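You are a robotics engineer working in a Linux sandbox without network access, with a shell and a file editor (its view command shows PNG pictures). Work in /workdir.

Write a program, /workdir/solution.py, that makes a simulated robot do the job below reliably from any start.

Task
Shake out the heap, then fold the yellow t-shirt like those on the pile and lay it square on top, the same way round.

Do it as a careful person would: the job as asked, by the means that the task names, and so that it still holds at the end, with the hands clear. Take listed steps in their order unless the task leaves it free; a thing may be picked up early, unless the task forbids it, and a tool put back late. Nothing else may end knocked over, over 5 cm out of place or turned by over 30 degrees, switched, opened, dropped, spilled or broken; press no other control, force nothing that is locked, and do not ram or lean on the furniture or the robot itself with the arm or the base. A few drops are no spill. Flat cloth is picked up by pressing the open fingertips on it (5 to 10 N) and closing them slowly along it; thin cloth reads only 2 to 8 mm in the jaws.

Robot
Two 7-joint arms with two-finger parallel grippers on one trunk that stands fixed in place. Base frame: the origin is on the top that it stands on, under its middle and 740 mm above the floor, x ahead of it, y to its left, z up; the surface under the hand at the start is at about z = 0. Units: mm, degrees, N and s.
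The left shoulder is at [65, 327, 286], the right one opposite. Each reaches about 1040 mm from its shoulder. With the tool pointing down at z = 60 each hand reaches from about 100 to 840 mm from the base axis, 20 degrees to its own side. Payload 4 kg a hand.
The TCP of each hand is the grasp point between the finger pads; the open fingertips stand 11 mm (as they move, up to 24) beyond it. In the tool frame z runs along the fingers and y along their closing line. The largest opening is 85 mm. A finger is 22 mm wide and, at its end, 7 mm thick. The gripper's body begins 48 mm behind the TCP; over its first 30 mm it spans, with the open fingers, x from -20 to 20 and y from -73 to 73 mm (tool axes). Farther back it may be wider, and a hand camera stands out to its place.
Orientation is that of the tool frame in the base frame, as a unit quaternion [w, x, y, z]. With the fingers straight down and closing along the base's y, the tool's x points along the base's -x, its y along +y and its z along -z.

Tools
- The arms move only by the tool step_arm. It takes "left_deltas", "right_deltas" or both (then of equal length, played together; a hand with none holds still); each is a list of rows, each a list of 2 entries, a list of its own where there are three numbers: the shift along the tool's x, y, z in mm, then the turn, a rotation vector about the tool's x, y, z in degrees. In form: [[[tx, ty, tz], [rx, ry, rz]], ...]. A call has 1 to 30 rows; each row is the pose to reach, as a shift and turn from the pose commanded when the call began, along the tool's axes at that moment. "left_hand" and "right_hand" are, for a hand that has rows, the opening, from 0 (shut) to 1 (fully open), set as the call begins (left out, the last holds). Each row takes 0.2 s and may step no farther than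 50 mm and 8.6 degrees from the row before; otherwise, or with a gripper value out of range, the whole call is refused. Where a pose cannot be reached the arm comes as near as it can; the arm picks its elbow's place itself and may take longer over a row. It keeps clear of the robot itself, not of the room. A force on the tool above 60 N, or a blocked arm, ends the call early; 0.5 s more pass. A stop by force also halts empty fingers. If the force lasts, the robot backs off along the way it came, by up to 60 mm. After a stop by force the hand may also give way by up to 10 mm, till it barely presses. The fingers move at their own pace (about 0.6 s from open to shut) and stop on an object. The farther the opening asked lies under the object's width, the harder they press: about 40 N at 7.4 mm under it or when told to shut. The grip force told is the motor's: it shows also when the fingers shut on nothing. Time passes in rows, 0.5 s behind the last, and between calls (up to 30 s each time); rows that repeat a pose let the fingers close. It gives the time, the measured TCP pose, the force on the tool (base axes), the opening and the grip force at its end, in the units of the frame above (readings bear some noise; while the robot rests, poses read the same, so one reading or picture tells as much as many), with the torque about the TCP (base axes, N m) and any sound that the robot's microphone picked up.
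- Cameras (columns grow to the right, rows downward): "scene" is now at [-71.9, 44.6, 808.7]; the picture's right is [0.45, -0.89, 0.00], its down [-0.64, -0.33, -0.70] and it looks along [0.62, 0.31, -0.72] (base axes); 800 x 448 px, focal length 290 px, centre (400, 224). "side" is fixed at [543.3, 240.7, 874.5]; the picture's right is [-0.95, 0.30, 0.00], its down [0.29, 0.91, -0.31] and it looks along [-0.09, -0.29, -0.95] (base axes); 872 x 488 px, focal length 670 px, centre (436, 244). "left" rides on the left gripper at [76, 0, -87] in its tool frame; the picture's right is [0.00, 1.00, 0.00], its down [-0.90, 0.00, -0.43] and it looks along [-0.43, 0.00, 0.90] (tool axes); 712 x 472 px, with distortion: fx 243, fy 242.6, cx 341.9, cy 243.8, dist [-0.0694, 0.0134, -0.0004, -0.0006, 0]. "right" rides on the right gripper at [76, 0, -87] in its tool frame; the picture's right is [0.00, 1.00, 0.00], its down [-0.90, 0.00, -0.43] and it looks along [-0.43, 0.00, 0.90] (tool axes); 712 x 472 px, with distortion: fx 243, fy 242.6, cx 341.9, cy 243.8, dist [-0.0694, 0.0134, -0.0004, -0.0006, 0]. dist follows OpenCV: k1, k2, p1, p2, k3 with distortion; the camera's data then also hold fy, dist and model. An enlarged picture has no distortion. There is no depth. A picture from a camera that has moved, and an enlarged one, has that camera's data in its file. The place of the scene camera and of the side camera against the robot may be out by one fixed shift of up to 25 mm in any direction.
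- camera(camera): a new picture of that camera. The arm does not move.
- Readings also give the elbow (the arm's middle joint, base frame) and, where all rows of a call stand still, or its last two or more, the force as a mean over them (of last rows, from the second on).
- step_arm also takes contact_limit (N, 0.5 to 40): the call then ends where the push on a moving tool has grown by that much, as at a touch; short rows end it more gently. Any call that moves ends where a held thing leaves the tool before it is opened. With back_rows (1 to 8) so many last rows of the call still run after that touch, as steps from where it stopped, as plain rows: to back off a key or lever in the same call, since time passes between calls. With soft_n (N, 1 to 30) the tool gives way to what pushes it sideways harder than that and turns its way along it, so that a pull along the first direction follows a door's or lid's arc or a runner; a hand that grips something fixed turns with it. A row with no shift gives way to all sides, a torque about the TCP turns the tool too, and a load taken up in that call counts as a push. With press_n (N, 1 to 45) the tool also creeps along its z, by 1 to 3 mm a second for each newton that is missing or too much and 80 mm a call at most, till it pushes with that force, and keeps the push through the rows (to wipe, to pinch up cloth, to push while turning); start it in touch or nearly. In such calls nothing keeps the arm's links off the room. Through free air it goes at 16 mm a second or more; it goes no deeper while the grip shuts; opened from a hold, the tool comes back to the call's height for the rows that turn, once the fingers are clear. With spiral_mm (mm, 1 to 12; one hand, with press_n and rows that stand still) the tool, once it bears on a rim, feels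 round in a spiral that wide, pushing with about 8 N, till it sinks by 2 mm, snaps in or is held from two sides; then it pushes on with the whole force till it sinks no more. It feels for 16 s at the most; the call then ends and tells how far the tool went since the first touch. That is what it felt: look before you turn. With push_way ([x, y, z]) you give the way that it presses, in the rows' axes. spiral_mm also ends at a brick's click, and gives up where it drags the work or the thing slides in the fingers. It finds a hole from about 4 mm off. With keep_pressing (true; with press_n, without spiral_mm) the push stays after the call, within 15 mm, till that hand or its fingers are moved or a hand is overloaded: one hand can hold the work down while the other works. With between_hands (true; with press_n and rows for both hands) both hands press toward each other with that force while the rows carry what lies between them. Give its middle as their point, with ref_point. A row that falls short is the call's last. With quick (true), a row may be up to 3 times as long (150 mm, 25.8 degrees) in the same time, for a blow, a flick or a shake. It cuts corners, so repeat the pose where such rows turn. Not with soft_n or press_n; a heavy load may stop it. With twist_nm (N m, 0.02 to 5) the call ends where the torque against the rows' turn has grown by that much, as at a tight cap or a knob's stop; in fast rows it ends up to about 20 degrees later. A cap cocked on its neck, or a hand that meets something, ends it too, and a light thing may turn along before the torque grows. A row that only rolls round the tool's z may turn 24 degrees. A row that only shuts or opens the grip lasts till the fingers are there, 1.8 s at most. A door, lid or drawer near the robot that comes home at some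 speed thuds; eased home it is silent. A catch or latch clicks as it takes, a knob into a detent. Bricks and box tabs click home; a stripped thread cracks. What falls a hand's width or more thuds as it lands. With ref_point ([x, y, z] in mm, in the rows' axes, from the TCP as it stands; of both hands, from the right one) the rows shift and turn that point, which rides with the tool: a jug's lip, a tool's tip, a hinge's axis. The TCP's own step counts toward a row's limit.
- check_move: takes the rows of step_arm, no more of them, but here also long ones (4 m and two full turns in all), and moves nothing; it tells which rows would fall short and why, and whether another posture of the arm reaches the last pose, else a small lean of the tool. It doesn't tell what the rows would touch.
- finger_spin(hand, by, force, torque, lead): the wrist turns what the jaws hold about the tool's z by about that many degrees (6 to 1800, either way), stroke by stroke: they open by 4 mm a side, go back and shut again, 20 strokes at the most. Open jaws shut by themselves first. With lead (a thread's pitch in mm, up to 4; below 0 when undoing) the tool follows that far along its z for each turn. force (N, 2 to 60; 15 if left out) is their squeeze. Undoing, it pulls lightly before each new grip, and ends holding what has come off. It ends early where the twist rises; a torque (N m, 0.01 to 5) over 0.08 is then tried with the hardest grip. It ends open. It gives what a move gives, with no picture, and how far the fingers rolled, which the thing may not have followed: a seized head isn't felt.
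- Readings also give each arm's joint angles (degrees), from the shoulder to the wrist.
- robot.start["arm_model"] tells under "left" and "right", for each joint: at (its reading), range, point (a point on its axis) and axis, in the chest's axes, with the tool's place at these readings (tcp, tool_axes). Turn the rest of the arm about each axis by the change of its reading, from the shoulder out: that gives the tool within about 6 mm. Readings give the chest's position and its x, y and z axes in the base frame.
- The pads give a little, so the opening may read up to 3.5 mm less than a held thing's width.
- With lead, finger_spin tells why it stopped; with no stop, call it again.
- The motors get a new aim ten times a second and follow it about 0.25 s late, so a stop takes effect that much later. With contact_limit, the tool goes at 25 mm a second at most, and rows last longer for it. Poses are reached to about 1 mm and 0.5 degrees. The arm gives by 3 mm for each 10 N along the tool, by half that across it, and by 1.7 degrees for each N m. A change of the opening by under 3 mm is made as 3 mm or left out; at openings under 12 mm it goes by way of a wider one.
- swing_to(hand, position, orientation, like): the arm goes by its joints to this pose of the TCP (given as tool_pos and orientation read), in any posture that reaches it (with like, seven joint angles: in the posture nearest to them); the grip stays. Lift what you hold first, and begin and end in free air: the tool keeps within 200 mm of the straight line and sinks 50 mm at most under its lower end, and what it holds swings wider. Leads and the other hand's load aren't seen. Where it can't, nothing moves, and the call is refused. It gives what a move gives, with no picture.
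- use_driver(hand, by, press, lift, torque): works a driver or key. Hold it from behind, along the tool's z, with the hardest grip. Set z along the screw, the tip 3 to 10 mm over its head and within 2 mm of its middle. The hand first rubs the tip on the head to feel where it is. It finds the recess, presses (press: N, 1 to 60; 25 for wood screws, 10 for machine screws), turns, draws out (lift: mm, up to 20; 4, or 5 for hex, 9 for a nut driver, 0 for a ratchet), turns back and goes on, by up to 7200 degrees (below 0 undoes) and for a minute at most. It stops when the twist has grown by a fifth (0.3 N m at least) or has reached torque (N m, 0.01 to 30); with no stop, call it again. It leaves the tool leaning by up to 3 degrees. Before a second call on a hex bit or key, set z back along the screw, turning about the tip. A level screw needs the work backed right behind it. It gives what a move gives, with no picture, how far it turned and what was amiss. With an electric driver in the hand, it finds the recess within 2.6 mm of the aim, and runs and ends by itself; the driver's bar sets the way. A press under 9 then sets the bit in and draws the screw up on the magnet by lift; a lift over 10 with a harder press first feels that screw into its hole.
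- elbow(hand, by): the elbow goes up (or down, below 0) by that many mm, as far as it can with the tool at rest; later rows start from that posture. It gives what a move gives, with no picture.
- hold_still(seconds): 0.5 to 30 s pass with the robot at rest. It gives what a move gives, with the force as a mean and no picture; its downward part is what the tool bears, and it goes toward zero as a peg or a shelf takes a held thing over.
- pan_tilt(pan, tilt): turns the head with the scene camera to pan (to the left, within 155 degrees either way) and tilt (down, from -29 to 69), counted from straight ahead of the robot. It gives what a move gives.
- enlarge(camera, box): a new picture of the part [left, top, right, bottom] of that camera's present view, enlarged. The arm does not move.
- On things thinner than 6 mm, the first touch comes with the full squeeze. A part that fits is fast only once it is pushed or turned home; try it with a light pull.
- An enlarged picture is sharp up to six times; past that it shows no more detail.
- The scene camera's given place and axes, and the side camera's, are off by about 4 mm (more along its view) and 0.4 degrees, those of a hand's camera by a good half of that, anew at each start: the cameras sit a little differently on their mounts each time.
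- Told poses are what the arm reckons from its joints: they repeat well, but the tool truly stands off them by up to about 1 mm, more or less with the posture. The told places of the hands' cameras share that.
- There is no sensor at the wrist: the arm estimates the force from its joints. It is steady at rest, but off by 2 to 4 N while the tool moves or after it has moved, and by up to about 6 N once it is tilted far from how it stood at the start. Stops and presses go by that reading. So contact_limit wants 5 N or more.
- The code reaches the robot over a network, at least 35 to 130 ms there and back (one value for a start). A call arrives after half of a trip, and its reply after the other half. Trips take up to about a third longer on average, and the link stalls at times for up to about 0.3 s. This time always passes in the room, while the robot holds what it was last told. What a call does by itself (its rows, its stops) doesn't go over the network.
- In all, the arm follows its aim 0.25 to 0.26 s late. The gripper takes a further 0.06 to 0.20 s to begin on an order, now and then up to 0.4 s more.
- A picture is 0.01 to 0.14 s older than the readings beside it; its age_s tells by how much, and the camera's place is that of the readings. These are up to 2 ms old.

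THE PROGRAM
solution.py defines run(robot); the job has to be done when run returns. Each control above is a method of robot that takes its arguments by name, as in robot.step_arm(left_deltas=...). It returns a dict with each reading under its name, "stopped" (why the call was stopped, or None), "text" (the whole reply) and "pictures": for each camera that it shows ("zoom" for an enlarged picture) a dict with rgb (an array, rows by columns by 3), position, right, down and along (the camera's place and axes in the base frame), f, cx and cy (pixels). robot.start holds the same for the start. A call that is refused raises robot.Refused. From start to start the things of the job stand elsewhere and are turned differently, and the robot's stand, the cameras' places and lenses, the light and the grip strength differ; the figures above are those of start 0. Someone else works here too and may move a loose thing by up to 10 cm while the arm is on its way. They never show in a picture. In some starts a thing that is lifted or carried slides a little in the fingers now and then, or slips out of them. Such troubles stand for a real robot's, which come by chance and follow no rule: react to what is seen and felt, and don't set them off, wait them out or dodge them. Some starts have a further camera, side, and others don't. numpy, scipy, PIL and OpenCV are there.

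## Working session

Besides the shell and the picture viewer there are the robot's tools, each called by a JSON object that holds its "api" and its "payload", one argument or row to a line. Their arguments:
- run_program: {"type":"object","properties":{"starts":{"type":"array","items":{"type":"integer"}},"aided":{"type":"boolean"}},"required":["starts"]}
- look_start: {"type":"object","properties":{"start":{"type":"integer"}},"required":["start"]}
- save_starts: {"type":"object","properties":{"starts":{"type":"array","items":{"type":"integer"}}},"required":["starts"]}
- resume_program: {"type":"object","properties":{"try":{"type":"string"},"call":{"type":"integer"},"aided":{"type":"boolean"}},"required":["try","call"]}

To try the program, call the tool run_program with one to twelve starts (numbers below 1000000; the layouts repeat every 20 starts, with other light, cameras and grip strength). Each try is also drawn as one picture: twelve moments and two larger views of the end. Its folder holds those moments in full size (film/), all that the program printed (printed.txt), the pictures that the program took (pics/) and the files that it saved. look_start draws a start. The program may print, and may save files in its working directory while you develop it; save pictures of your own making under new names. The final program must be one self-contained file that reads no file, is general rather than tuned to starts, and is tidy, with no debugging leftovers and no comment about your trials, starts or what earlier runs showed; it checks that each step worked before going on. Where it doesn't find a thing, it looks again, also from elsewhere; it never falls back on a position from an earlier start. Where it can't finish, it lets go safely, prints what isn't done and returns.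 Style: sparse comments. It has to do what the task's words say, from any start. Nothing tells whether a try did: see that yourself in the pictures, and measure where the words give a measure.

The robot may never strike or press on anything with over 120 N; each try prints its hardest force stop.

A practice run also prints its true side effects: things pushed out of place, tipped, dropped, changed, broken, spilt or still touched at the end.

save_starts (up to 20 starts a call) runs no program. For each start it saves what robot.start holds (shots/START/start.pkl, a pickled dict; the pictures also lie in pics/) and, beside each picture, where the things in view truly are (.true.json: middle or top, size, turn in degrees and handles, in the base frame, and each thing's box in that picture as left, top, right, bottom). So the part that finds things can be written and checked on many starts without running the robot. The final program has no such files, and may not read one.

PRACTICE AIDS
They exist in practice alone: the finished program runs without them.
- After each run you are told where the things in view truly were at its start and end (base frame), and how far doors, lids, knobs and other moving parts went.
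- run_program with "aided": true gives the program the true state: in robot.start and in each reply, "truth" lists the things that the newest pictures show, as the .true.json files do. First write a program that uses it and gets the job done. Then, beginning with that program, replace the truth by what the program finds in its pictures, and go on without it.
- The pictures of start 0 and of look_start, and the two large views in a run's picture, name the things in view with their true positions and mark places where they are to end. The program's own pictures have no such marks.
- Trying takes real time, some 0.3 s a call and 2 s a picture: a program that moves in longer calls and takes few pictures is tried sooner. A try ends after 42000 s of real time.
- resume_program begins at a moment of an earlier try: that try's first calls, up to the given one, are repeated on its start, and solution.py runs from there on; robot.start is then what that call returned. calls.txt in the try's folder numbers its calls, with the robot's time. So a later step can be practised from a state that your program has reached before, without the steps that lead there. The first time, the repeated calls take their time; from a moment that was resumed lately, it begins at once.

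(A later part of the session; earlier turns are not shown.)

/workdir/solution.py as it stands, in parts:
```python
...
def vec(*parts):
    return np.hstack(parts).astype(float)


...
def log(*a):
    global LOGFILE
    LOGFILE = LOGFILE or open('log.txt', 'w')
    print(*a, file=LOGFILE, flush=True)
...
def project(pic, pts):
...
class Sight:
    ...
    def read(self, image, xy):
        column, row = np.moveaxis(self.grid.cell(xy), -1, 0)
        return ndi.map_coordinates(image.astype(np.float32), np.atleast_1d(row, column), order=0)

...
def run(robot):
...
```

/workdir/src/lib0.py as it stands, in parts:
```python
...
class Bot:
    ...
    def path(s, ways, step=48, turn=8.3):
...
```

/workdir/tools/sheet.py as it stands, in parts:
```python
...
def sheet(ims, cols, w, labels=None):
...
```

View /workdir/runs/016_start207/film.png

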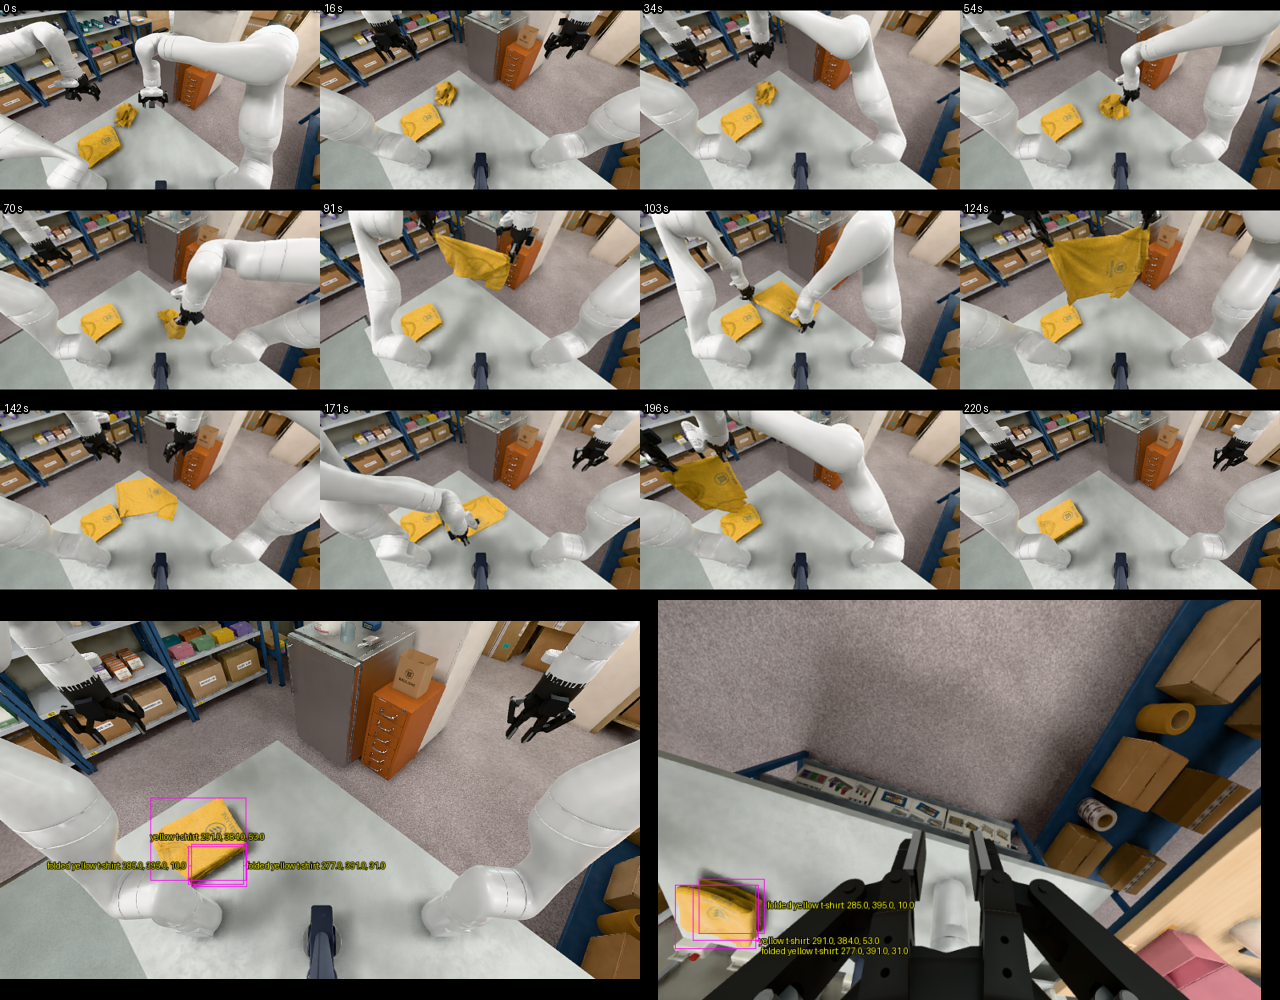

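```bash
cd /workdir; python tools/ends.py -v 016_start207 016_start200 016_start215 016_start202; cat runs/016_start207/printed.txt; grep -v '^  #' runs/016_start207/log.txt
```

```text
016_start207 [236. -22.] 29 length 243 mark 53.0 [0.0, 0.0, 0.0, 0.0, 0.014] side -1
    t=195.9 L[100, 66, 455] R[71, -114, 450] False
      hem [[113, 114, 151], [100, 98, 400]] cuffs [[121, -5, 311], [63, -1, 59]] neck [85, 100, 323] top 444.0 C [[119, 110], [80, 111], [45, -114], [128, -105]]
      hem [[114, 113, 151], [100, 98, 400]] cuffs [[122, -4, 311], [67, -2, 59]] neck [85, 100, 324] top 444.0 C [[120, 110], [80, 111], [48, -115], [128, -105]]
    t=202.0 L[-111, 72, 264] R[-114, -110, 263] False
      hem [[-8, 115, 56], [-111, 104, 209]] cuffs [[-88, 8, 117], [64, 0, 47]] neck [-131, 101, 133] top 253.0 C [[-8, 115], [-139, 110], [-120, -126], [12, -98]]
      hem [[-8, 115, 56], [-112, 103, 209]] cuffs [[-97, 8, 116], [64, 0, 47]] neck [-127, 103, 134] top 254.0 C [[-8, 115], [-137, 111], [-120, -126], [12, -98]]
    t=205.0 L[94, 67, 86] R[87, -113, 85] False
      hem [[-1, 111, 45], [78, 100, 53]] cuffs [[1, 8, 56], [65, 0, 42]] neck [-10, 103, 57] top 76.0 C [[102, 111], [-89, 122], [-97, -119], [91, -130]]
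      hem [[-1, 111, 45], [78, 100, 53]] cuffs [[1, 8, 56], [65, 0, 42]] neck [-10, 103, 57] top 77.0 C [[102, 111], [-89, 122], [-97, -119], [92, -131]]
    t=206.5 L[93, 67, 86] R[85, -114, 85] False
    t=208.7 L[124, 120, 177] R[113, -167, 175] False
      hem [[-1, 111, 45], [77, 101, 53]] cuffs [[2, 8, 55], [65, 0, 43]] neck [-9, 103, 57] top 72.0 C [[107, 114], [-89, 122], [-96, -119], [101, -131]]
 
      stack [ 5. -1.] 0.2 [209. 240.] 58.0 mark [-16. -57.] out 5
016_start200 [ 348. -103.] 66 length 235 mark 57.0 [0.0, 0.0, 0.0, 0.019, 0.029] side 1
    t=190.2 L[100, 79, 453] R[117, -102, 452] False
      hem [[113, 115, 371], [115, 99, 159]] cuffs [[77, -6, 56], [142, 5, 312]] neck [95, 105, 317] top 445.0 C [[63, -111], [89, 115], [113, 115], [136, -114]]
      hem [[113, 116, 371], [109, 99, 159]] cuffs [[70, -6, 57], [142, 5, 312]] neck [93, 104, 317] top 445.0 C [[60, -111], [85, 115], [113, 116], [136, -114]]
    t=195.7 L[-112, 74, 263] R[-84, -105, 258] False
      hem [[-95, 111, 182], [-7, 88, 54]] cuffs [[65, -5, 46], [-67, 3, 122]] neck [-110, 101, 128] top 255.0 C [[-119, -123], [-113, 117], [-4, 90], [34, -58]]
      hem [[-96, 112, 181], [-7, 88, 54]] cuffs [[65, -5, 46], [-72, 2, 121]] neck [-111, 101, 128] top 255.0 C [[-119, -124], [-114, 117], [-4, 90], [34, -58]]
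    t=199.6 L[76, 78, 80] R[96, -102, 84] False
      hem [[55, 115, 43], [8, 78, 43]] cuffs [[66, -6, 42], [0, 9, 58]] neck [-16, 105, 51] top 86.0 C [[-73, -129], [-73, 117], [98, 116], [101, -120]]
    t=201.1 L[77, 78, 81] R[96, -102, 85] False
    t=202.5 L[105, 132, 173] R[129, -154, 176] False
      hem [[54, 113, 43], [8, 78, 43]] cuffs [[66, -6, 42], [-1, 9, 58]] neck [-11, 106, 51] top 86.0 C [[-71, -128], [-69, 117], [111, 118], [110, -113]]
 
      stack [-14.  -4.] -1.2 [205. 229.] 64.0 mark [ 14. -48.] out 14
016_start215 [ 258. -102.] 29 length 249 mark 64.0 [0.0, 0.0, 0.0, 0.0, 0.017] side 1
    t=190.6 L[101, 71, 452] R[106, -111, 452] False
      hem [[108, 108, 373], [106, 87, 152]] cuffs [[57, 26, 74], [133, -5, 293]] neck [91, 112, 345] top 446.0 C [[50, -103], [86, 129], [117, 110], [132, -120]]
      hem [[107, 109, 373], [111, 87, 152]] cuffs [[60, 25, 73], [130, -5, 293]] neck [90, 111, 345] top 446.0 C [[51, -103], [82, 129], [117, 110], [132, -120]]
    t=194.4 L[-113, 70, 263] R[-96, -111, 259] False
      hem [[-106, 109, 185], [-7, 85, 43]] cuffs [[40, 20, 44], [-82, -1, 101]] neck [-123, 112, 157] top 256.0 C [[-129, -119], [-128, 129], [3, 81], [-56, -109]]
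      hem [[-105, 109, 185], [-7, 85, 43]] cuffs [[40, 20, 44], [-90, -1, 101]] neck [-123, 112, 157] top 256.0 C [[-129, -119], [-127, 129], [3, 81], [-56, -110]]
    t=197.7 L[77, 70, 80] R[94, -110, 86] False
      hem [[54, 111, 51], [-4, 86, 43]] cuffs [[41, 21, 42], [-24, 4, 63]] neck [12, 113, 48] top 85.0 C [[-69, -123], [-89, 107], [96, 115], [95, -126]]
    t=199.2 L[76, 70, 80] R[93, -110, 84] False
    t=200.8 L[105, 122, 170] R[124, -163, 176] False
      hem [[56, 111, 51], [-4, 86, 43]] cuffs [[41, 21, 42], [-22, 4, 63]] neck [20, 115, 48] top 88.0 C [[-74, -107], [-81, 110], [108, 117], [110, -126]]
 
      stack [-12.  -4.] -0.3 [210. 240.] 58.0 mark [  1. -39.] out 11
016_start202 [313. -18.] 66 length 244 mark 60.0 [0.0, 0.0, 0.0, 0.001, 0.019] side -1
    t=201.8 L[103, 75, 451] R[53, -108, 434] False
      hem [[122, 100, 143], [117, 105, 382]] cuffs [[132, -8, 303], [69, -4, 69]] neck [98, 110, 329] top 444.0 C [[132, 95], [95, 127], [37, -111], [132, -92]]
      hem [[122, 100, 143], [117, 105, 383]] cuffs [[135, -6, 302], [71, 0, 68]] neck [98, 112, 329] top 443.0 C [[131, 97], [95, 127], [37, -110], [131, -91]]
    t=207.7 L[-109, 76, 262] R[-130, -102, 261] False
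      hem [[5, 101, 48], [-98, 107, 194]] cuffs [[-73, 9, 106], [52, -4, 49]] neck [-126, 116, 144] top 254.0 C [[52, -20], [5, 101], [-127, 130], [-124, -120]]
      hem [[6, 100, 47], [-98, 107, 193]] cuffs [[-82, 10, 104], [52, -4, 49]] neck [-130, 116, 144] top 254.0 C [[52, -20], [6, 100], [-127, 130], [-124, -120]]
    t=210.8 L[94, 77, 84] R[68, -110, 71] False
      hem [[6, 100, 43], [59, 106, 43]] cuffs [[-21, 11, 53], [54, -4, 42]] neck [-1, 117, 49] top 82.0 C [[95, -115], [103, 114], [-89, 123], [-87, -110]]
    t=212.2 L[95, 76, 85] R[70, -112, 74] False
    t=215.9 L[127, 128, 176] R[96, -163, 164] False
      hem [[7, 99, 43], [61, 106, 43]] cuffs [[-20, 11, 54], [55, -5, 43]] neck [5, 114, 51] top 84.0 C [[117, -117], [112, 111], [-82, 122], [-88, -109]]
 
      stack [13. -0.] 6.5 [211. 235.] 64.0 mark [ -7. -45.] out 9
   TRUE PILE [([282.0, 391.0], 37.0)]
pile [286. 381.] 124 [192. 224.] 32.0 table [706. 364. 536. 430.] 45.0
felt [285. 381.  42.] [ 1. -1. -0.]
plan tail right right 0.0 [ 140. -150.] 40
   sight 1 [237. -69.]
plan tail right left 0.1 [610. 150.] -150
   sight 2 [454.  60.]
plan ends right 1.6 [350. 170.] -30 1.0
span 466
   TRUE PILE [([277.0, 391.0], 37.0)]
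   sight 3 [489.  90.]
   neck -0.2
   ink 1317
shirt fit 0.94 [129.  19.] [-21. 451.] up True [-200.  387.] [-155.   21.] [-245.  361.] [-155.   75.] [-135.  421.] [155.  21.]e [-21. 451.]right
   waist False [0.0, 0.0, 0.0, 0.18, 0.0, 0.06, 0.53]
   pairs 13.4[-155.   21.][-200.  387.]1 18.1[-155.   75.][-200.  387.]1 20.0[-155.   75.][-245.  361.]1 24.3[-155.   21.][-245.  361.]1
span 369
   sight 4 [459.  90.]
   neck -0.8
   ink 2413
shirt fit 0.97 [-155.   21.] [-200.  387.] up True [200. 387.] [245. 361.] [155.  75.] [135. 421.]
   waist True [0.0, 0.0, 1.0, 0.22, 0.0, 0.14, 0.79]
   halve 2.0 15.4 13.5
span 280
pile now [281. 386.] 125.9 [200. 227.] 32.0
   sight 5 [337.  40.]
   ink 1944
   halved [236. -22.] 29 length 243 mark 53.0 [0.0, 0.0, 0.0, 0.0, 0.014]
   stack 16.7 side -1 gap 29 [460. -26.   0.  29.  -4.  -2.] [ 308. -111.    0.   29.    4.    2.] | [148. 379. 240. 126.   5.  -6.] [250. 238. 240. 126.  -5.   6.] | [314. 499.  62. 126.   5.  -6.] [415. 357.  62. 126.   3.  12.]
stack [ 5. -1.] 0.2 [209. 240.] 58.0 mark [-16. -57.] out 5
```

```bash
cd /workdir; cat tools/crop.py tools/sheet.py; for r in 200 202 207 215; do ls runs/016_start$r/pics | grep png | tail -12 | tr '\n' ' '; echo; done; ls runs/016_start207/film
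```

```text
"crop.py out run x,y,z half cols n1 n2 ...: crops round a place"
import sys,cv2,numpy as np; sys.path[:0]=['/workdir','/workdir/tools']
import solution as S; from tops import pic; from sheet import sheet
out,run,c,half,cols,*ns=sys.argv[1:]; c=np.array(c.split(','),float); ims=[]
for n in ns:
    if '_start' in n: run=n; continue
    p=pic(run,n); u,v=S.project(p,c); r=float(half)*p['f']/((c-p['position'])@p['along']); k=200/r
    ims.append(cv2.warpAffine(p['rgb'][...,::-1],np.array([[k,0,200-k*u],[0,k,170-k*v]]),(400,340),flags=cv2.INTER_CUBIC))
cv2.imwrite(out,sheet(ims,int(cols),400,[n for n in ns if '_start' not in n]))
import cv2, numpy as np, sys
def sheet(ims, cols, w, labels=None):
    out=[]
    h=max(int(im.shape[0]*w/im.shape[1]) for im in ims)
    for i,im in enumerate(ims):
        r=cv2.resize(im,(w,int(im.shape[0]*w/im.shape[1])),interpolation=cv2.INTER_AREA)
        c=np.zeros((h,w,3),np.uint8); c[:r.shape[0]]=r
        if labels: 
            cv2.putText(c,str(labels[i]),(4,16),0,0.5,(0,0,0),3);cv2.putText(c,str(labels[i]),(4,16),0,0.5,(255,255,255),1)
        out.append(c)
    while len(out)%cols: out.append(np.zeros_like(out[0]))
    return np.vstack([np.hstack(out[i:i+cols]) for i in range(0,len(out),cols)])
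if __name__=='__main__':
    o,cols,w=sys.argv[1],int(sys.argv[2]),int(sys.argv[3]); fs=sys.argv[4:]
    cv2.imwrite(o,sheet([cv2.imread(f) for f in fs],cols,w,[f[-32:] for f in fs]))
118_left.png 120_left.png 122_left.png 123_right.png 131_side.png 132_left.png 136_side.png 137_left.png 139_side.png 140_left.png 146_left.png 148_left.png 
119_left.png 121_left.png 123_left.png 124_right.png 134_side.png 135_left.png 138_side.png 139_left.png 141_side.png 142_left.png 148_left.png 150_left.png 
116_left.png 118_left.png 120_left.png 121_right.png 131_side.png 132_left.png 135_side.png 136_left.png 138_side.png 139_left.png 145_left.png 147_left.png 
118_left.png 120_left.png 122_left.png 123_right.png 134_side.png 135_left.png 137_side.png 138_left.png 140_side.png 141_left.png 147_left.png 149_left.png 
00_0s.png
01_16s.png
02_34s.png
03_54s.png
04_70s.png
05_91s.png
06_103s.png
07_124s.png
08_142s.png
09_171s.png
10_196s.png
11_220s.png
```

```bash
cd /workdir; cat > tools/final.py <<'E'
"final.py out run...: the last two pictures of each run, cropped round the pile"
import sys,re,glob,cv2,numpy as np; sys.path[:0]=['/workdir','/workdir/tools']
import solution as S; from tops import pic; from sheet import sheet
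ims=[];lab=[]; N=2
for a in sys.argv[2:]:
    if a.startswith('n='): N=int(a[2:]); continue
    L=open(f'/workdir/runs/{a}/log.txt').read()
    m=re.findall(r'\npile (?:now )?\[\s*(\S+)\s+(\S+)\]',L)[-1]; c=S.vec(float(m[0]),float(m[1]),55)
    for f in sorted(glob.glob(f'/workdir/runs/{a}/pics/*.png'))[-N:]:
        p=pic(a,f.split('/')[-1][:3]); u,v=S.project(p,c); r=190*p['f']/((c-p['position'])@p['along']); k=200/r
        ims.append(cv2.warpAffine(p['rgb'][...,::-1],np.array([[k,0,200-k*u],[0,k,190-k*v]]),(400,380),flags=cv2.INTER_CUBIC)); lab.append(a[9:]+' '+p['name'])
cv2.imwrite(sys.argv[1],sheet(ims,4,400,lab))
E
python tools/final.py /tmp/f.png 016_start200 016_start202 016_start207 016_start215
```

```text
(no output)
```

View /tmp/f.png

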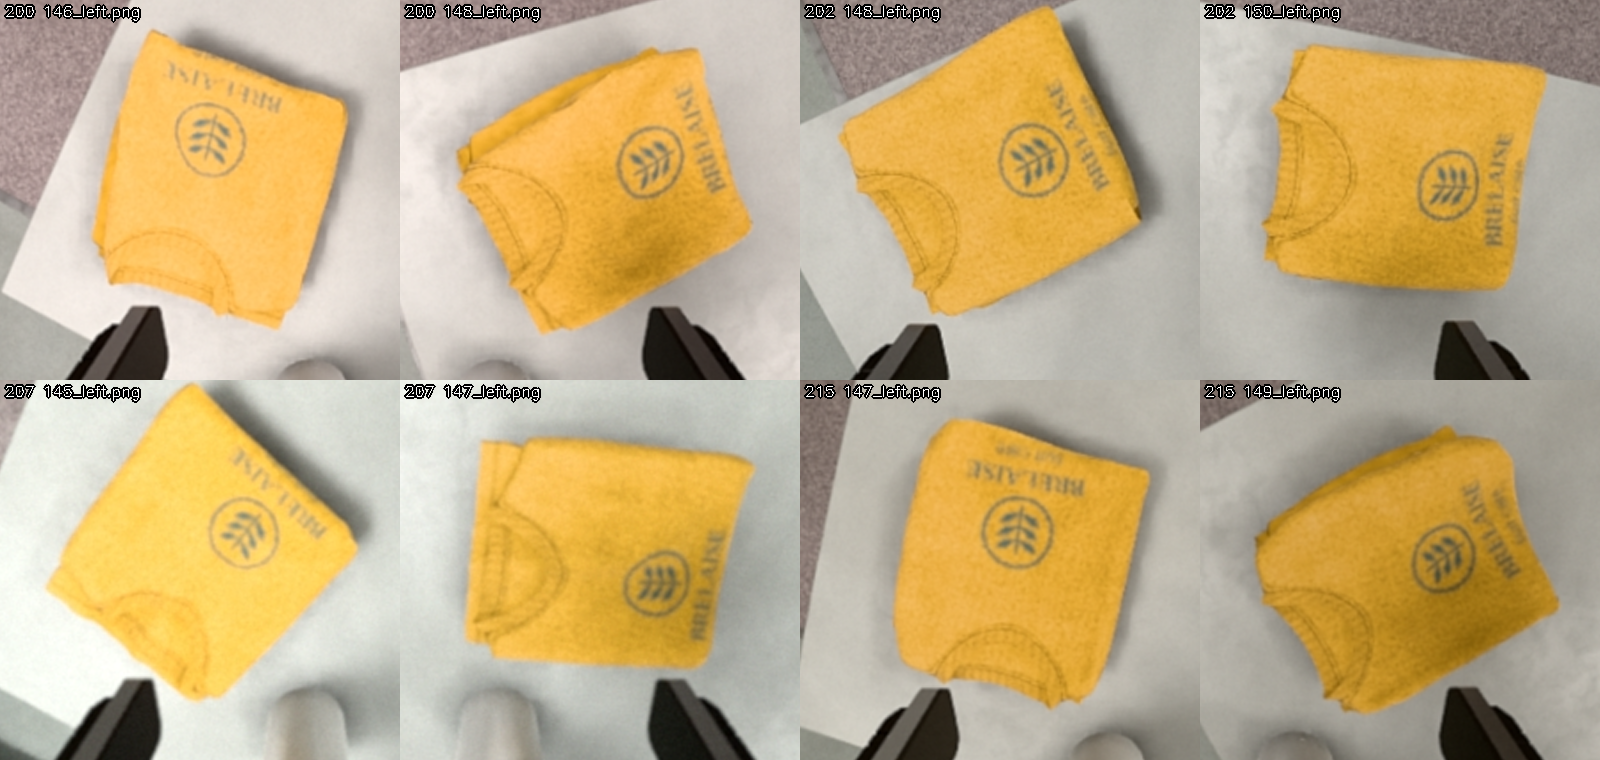

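```bash
cd /workdir; python tools/final.py /tmp/f.png n=8 016_start200 016_start215; python - <<'E'
import cv2
a=[cv2.imread(f'/workdir/runs/016_start{r}/film/'+sorted(__import__('os').listdir(f'/workdir/runs/016_start{r}/film'))[-1]) for r in (200,202,207,215)]
print([x.shape for x in a])
E
```

```text
[(400, 640, 3), (400, 640, 3), (400, 640, 3), (400, 640, 3)]
```

View /tmp/f.png

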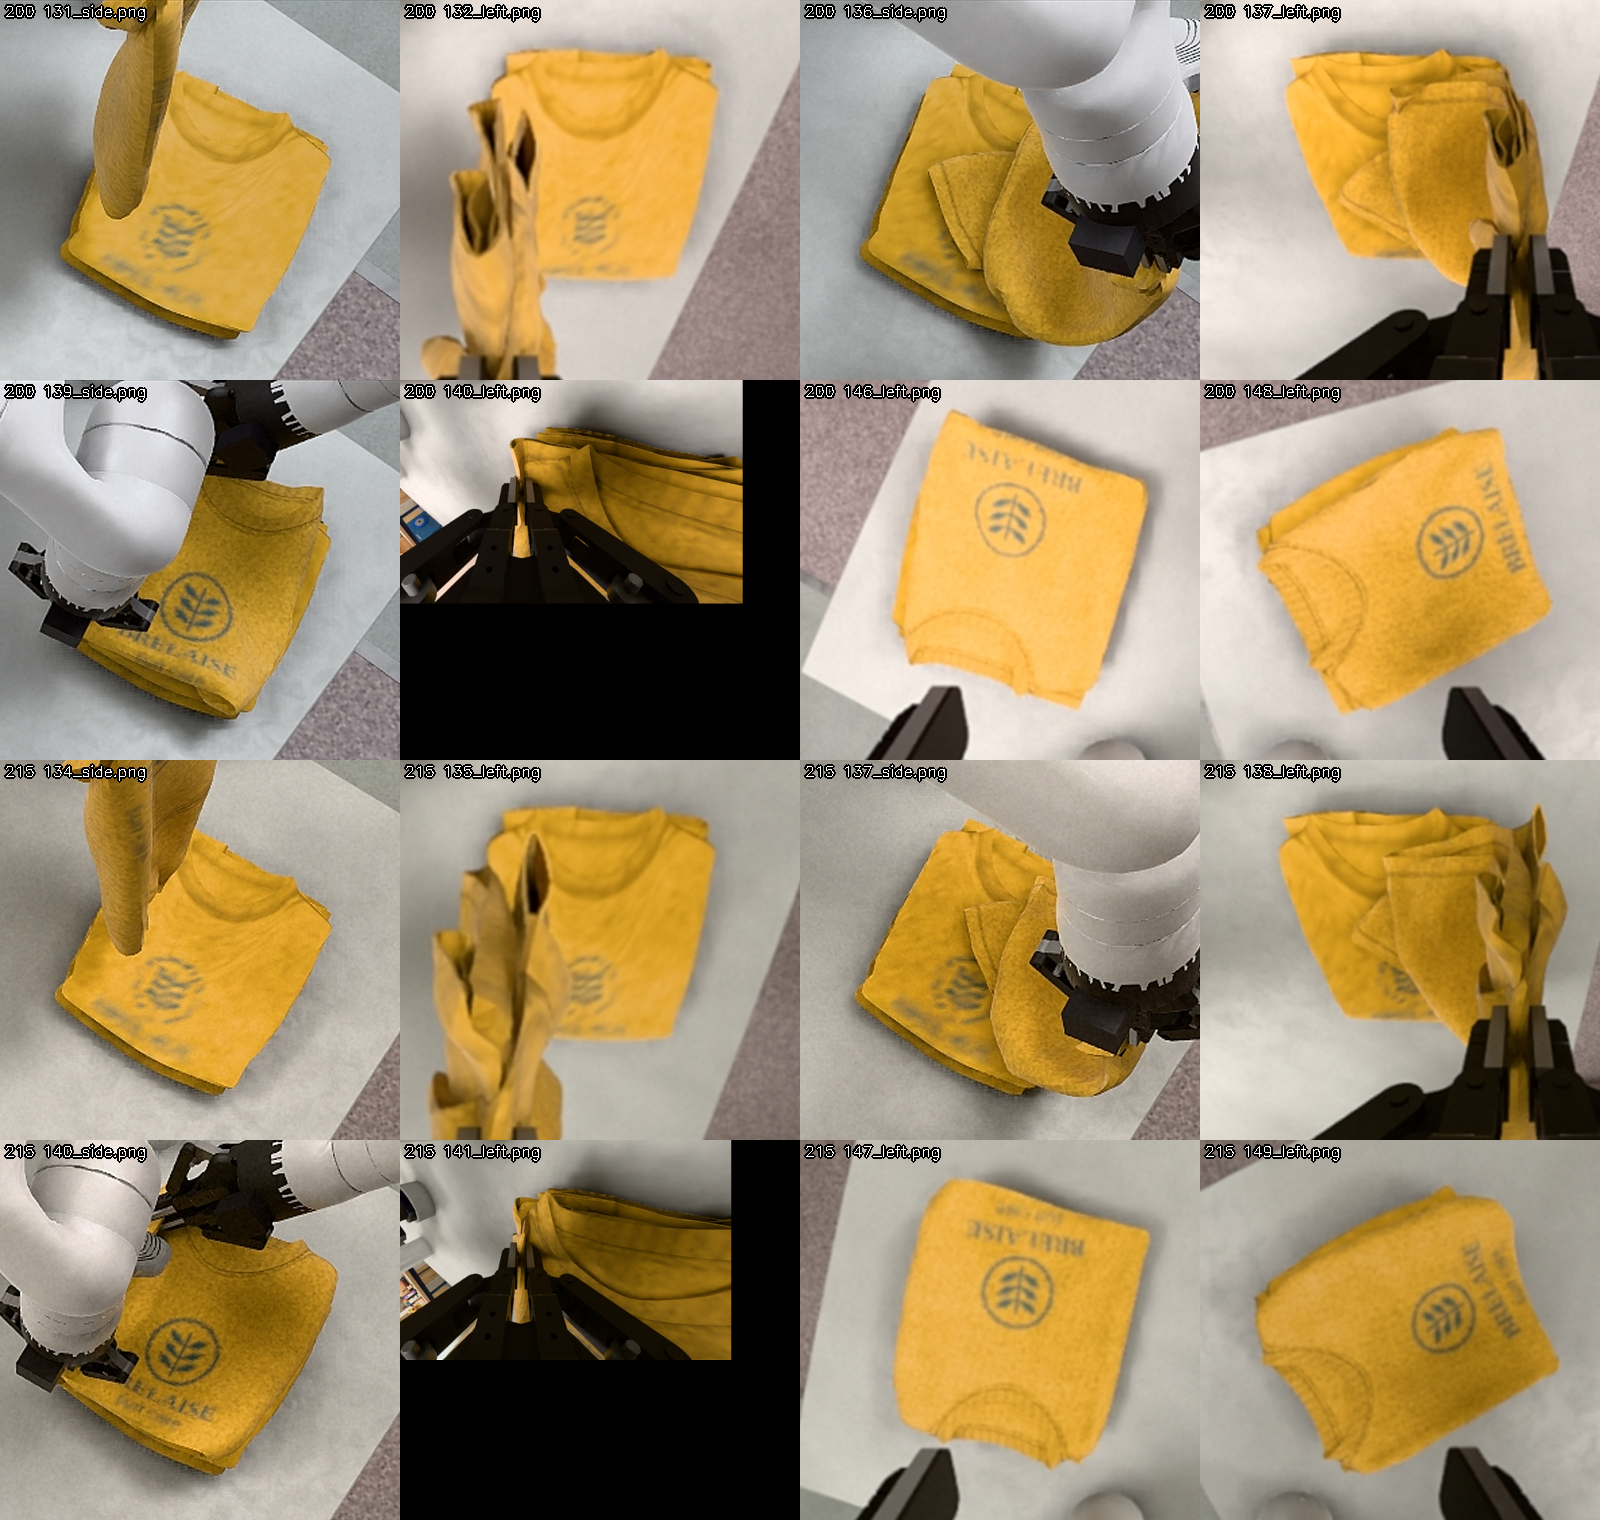

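```bash
cd /workdir; for r in 201 203 204 206 208 209 212 217; do echo "== $r"; grep -v '^  #' runs/016_start$r/log.txt | grep -v -E 'sight|TRUE|^pile|felt|^span|neck' | cut -c1-190; done; python tools/looks.py /tmp/l.png r=2.6 cols=6 016_start{201,203,204,206,208,209,212,217}
```

```text
== 201
plan tail right right 0.0 [ 140. -160.] 35
plan tail right left 0.0 [630. 120.] -155
plan ends right 0.5 [330.   0.] 0 1.0
   ink 1233
shirt fit 0.95 [ 9. 19.] [  3. 448.] up True [  3. 448.]right
   waist False [0.01, 0.0, 0.0, 1.0, 0.54, 0.0, 0.6]
   pairs
plan tail right left 0.0 [630. 120.] -155
plan ends left 1.7 [600. 160.] 180 -1.0
   ink 326
shirt fit 0.82 [33. 19.] [-21. 451.] up True [-155.   21.] [245. 361.] [-155.   75.] [33. 19.]left
   waist False [0.17, 0.22, 0.0, 0.0, 1.0, 0.08, 0.02]
   pairs
plan tail left right 0.4 [ 340. -290.] 95
   gap -11.096594545024075 {'left': array([295., 222., 254., -85.,   0.,   0.]), 'right': array([ 285., -167.,  280.,   36.,   10.,    7.])} {'right': array([332.,  87., 140.,  95.,  -0.,   
LOST the arms would meet
plan tail left right 0.7 [ 340. -130.] 55
   gap -2.3802841788254554 {'left': array([ 635.,  291.,  254., -125.,    0.,    0.]), 'right': array([390., -38., 280.,  42.,   9.,   8.])} {'right': array([549., 160., 140.,  55.,   0.,   
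LOST the arms would meet
plan tail left right 0.4 [210.   0.] 25
plan ends right 3.7 [340.  10.] 15 1.0
   ink 1307
shirt fit 0.95 [219. 379.] [-159.  163.] up False [155.  21.] [245. 361.]e [-159.  163.]right
   pairs 13.3[155.  21.][-159.  163.]1 18.9[245. 361.][155.  21.]1
   ink 11
== 203
plan tail right right 0.0 [430. 170.] -135
plan tail right left 0.2 [550. 220.] -140
plan ends right 1.9 [390. 190.] -10 1.0
   ink 1678
shirt fit 0.96 [240. 346.] [-213.  382.] up True [155.  75.] [245. 361.]e [-213.  382.]right
   waist True [0.0, 0.0, 1.0, 0.28, 0.0, 0.0, 0.06]
   pairs 17.2[245. 361.][-213.  382.]1
   ink 1673
shirt fit 0.96 [245. 361.] [-213.  382.] up True [155.  21.] [155.  75.] [245. 361.]e
   waist True [0.0, 0.0, 1.0, 0.94, 0.0, 0.0, 0.02]
   pairs 58.9[245. 361.][155.  75.]1 63.5[245. 361.][155.  21.]1
LOST the cloth could not be pinched
plan tail left right 0.1 [290. 240.] -95
plan tail right left 0.6 [580. 200.] -145
plan ends right 2.4 [390. 190.] -10 1.0
   ink 18
== 204
plan tail right right 0.0 [ 220. -250.] 40
plan tail right left 0.3 [510. 160.] -115
plan ends right 1.2 [350. -70.] -5 1.0
   ink 641
shirt fit 0.88 [153.  19.] [-165.  409.] up True [200. 387.] [245. 361.] [135. 421.] [155.  21.]e [-165.  409.]right
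   waist False [0.12, 0.06, 0.32, 0.0, 0.58, 0.3, 0.72]
   pairs 9.5[200. 387.][-165.  409.]1 12.3[245. 361.][-165.  409.]1 26.9[155.  21.][200. 387.]1
   ink 1788
shirt fit 0.92 [200. 387.] [-165.  409.] up True [-155.   21.] [-155.   75.]
   waist True [0.04, 0.03, 0.0, 1.0, 0.74, 0.0, 0.71]
   halve 2.5 35.6 27.5
   ink 1739
   halved [ 380. -140.] 39 length 244 mark 57.0 [0.0, 0.0, 0.0, 0.061, 0.047]
   ink 1739
   pairs
plan tail right right 0.1 [ 410. -340.] 130
plan tail right left 0.7 [550. 140.] -120
plan ends right 4.4 [ 350. -100.] 5 1.0
   ink 453
== 206
plan tail right right 0.0 [ 140. -160.] 45
plan tail right left 0.0 [290.  70.] -90
plan ends right 0.9 [250. 160.] -15 1.0
   ink 107
shirt fit 0.91 [57. 19.] [-21. 451.] up False [-200.  387.] [-245.  361.] [-155.   75.] [-21. 451.]right
   pairs 32.7[-155.   75.][-200.  387.]1 33.7[-155.   75.][-245.  361.]1
   ink 5
shirt fit 0.95 [-155.   75.] [-200.  387.] up False [155.  21.] [155.  75.] [-155.   21.]e
   pairs 18.8[-155.   21.][155.  21.]1 30.7[-155.   21.][155.  75.]1
   ink 1620
shirt fit 0.94 [-155.   21.] [155.  21.] up True [200. 387.] [-200.  387.] [-245.  361.] [155.  75.] [135. 421.] [-135.  421.] [155.  21.]e
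   waist True [0.02, 0.01, 0.16, 0.36, 0.02, 0.0, 0.8]
   pairs 3.5[-200.  387.][200. 387.]1
   ink 1662
shirt fit 0.96 [-200.  387.] [200. 387.] up True [155.  21.] [155.  75.] [-155.   75.] [-245.  361.]e [245. 361.]e
   waist True [0.0, 0.0, 0.58, 1.0, 0.0, 0.0, 0.13]
   pairs 17.2[-155.   75.][155.  21.]1 20.3[-155.   75.][155.  75.]1 35.5[155.  21.][245. 361.]1
   ink 1687
shirt fit 0.91 [-155.   75.] [155.  21.] up True [200. 387.] [135. 421.] [-135.  421.] [155.  21.]e
   waist True [0.04, 0.0, 0.46, 0.0, 0.0, 0.0, 0.97]
   pairs 12.6[-135.  421.][200. 387.]1 33.2[155.  21.][200. 387.]1
   ink 1730
== 208
plan tail right right 0.0 [ 210. -240.] 40
plan tail right left 0.3 [510. 160.] -115
plan ends right 2.7 [360. -70.] -5 1.0
   ink 1401
shirt fit 0.94 [153.  19.] [-237.  370.] up True [155.  21.]e [-237.  370.]right
   waist False [0.0, 0.0, 1.0, 0.0, 0.0, 0.96, 0.0]
   pairs
plan tail right left 1.1 [610.  70.] -155
plan ends left 4.7 [370.  10.] 0 1.0
   ink 1719
shirt fit 0.97 [159.  85.] [-237.  370.] up True [-135.  421.] [159.  85.]left [-245.  361.]e
   waist False [0.0, 0.0, 0.14, 0.0, 0.5, 0.56, 0.97]
   pairs
plan tail left right 6.0 [ 300. -360.] 70
plan ends right 3.8 [360. -70.] -5 1.0
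   ink 3
shirt fit 0.93 [159.  85.] [-237.  370.] up False [200. 387.] [-135.  421.] [155.  21.]e [-237.  370.]right
   pairs 6.2[200. 387.][-237.  370.]1
   ink 18
shirt fit 0.94 [200. 387.] [-237.  370.] up True [155.  75.]
   waist True [0.0, 0.0, 0.82, 0.72, 0.0, 0.0, 0.82]
   halve 0.1 7.6 8.6
   ink 3
   ink 2
   pairs
plan tail left right 4.6 [ 300. -360.] 70
plan ends right 4.4 [360. -60.] -10 1.0
   ink 7
== 209
plan tail right right 0.0 [ 160. -110.] 60
plan tail right left 0.2 [360. 340.] -105
plan ends right 1.3 [300. 150.] -25 1.0
   ink 0
shirt fit 0.91 [129.  19.] [-165.  409.] up False [135. 421.] [155.  21.]e [-165.  409.]right
   pairs 22.5[135. 421.][-165.  409.]1
   ink 314
shirt fit 0.82 [135. 421.] [-165.  409.] up True [155.  21.] [155.  75.]
   waist True [0.15, 0.13, 1.0, 0.0, 0.0, 0.04, 0.71]
   pairs
plan tail left right 0.0 [230. -30.] 45
plan ends right 1.9 [310.  70.] 0 1.0
LOST the cloth slipped out
plan tail right left 1.4 [360. 340.] -105
plan ends left 5.5 [560. 200.] 180 -1.0
   ink 612
shirt fit 0.94 [153.  19.] [-141.  421.] up True [200. 387.] [245. 361.] [135. 421.] [153.  19.]left
   waist False [0.0, 0.0, 0.0, 0.0, 0.96, 0.0, 0.68]
   pairs 11.6[153.  19.][200. 387.]1 14.6[153.  19.][245. 361.]1
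   ink 388
== 212
plan tail right right 0.0 [ 170. -190.] 30
plan tail right left 0.1 [640. 110.] -155
plan ends right 0.7 [ 260. -140.] 15 1.0
   ink 690
shirt fit 0.93 [159.  37.] [-69. 448.] up True [-155.   21.] [-155.   75.] [155.  21.]e [-69. 448.]right
   waist False [0.0, 0.0, 0.0, 0.76, 1.0, 0.18, 0.87]
   pairs 17.2[155.  21.][-155.   75.]1 18.6[155.  21.][-155.   21.]1
   ink 1518
shirt fit 0.86 [155.  21.] [-155.   75.] up True [135. 421.] [155.  21.]e
   waist True [0.08, 0.03, 0.38, 0.0, 0.26, 0.54, 0.74]
   pairs
plan tail left right 0.1 [ 550. -130.] 160
plan tail right left 0.4 [300. 190.] -90
plan ends right 1.0 [ 260. -140.] 15 1.0
   ink 0
shirt fit 0.87 [159.  61.] [-141.  421.] up True [155.  21.]e [-141.  421.]right
   waist False [0.09, 0.1, 0.0, 0.0, 1.0, 1.0, 0.92]
   pairs
plan tail right left 0.2 [600. 150.] -125
plan ends left 2.1 [ 290. -130.] 25 1.0
   ink 6
== 217
plan tail right right 0.1 [ 220. -260.] 40
plan tail right left 0.4 [550. 140.] -120
plan ends right 4.1 [ 210. -260.] 0 1.0
   ink 685
shirt fit 0.92 [ 9. 19.] [-21. 451.] up True [-21. 451.]right
   waist False [0.01, 0.0, 0.94, 0.0, 0.0, 0.88, 0.18]
   pairs
plan tail right left 1.2 [660.  60.] -140
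plan ends left 10.1 [380.   0.] 0 1.0
   ink 817
shirt fit 0.97 [33. 19.] [  3. 448.] up True [33. 19.]left
   waist False [0.0, 0.0, 0.0, 0.72, 0.0, 0.0, 0.43]
   pairs
plan tail left right 7.0 [ 290. -350.] 65
LOST a hand did not get there
plan tail left right 6.0 [ 270. -350.] 55
   gap -2.405690287025479 {'left': array([ 278., -279.,  592., -113.,   15.,  -40.]), 'right': array([ 432., -503.,  330.,  -25.,    0.,    0.])} {'left': array([ 270., -350.,  620., -125., 
LOST the arms would meet
plan tail left right 6.2 [ 310. -350.] 70
plan ends right 6.6 [370. -30.] -15 1.0
   ink 1003
shirt fit 0.94 [ 9. 19.] [ 27. 454.] up True [ 27. 454.]right
   waist False [0.01, 0.0, 0.0, 0.7, 0.0, 0.0, 0.14]
   pairs
plan tail right left 1.1 [550. 140.] -120
plan ends left 13.5 [ 320. -190.] 30 1.0
   ink 1019
```

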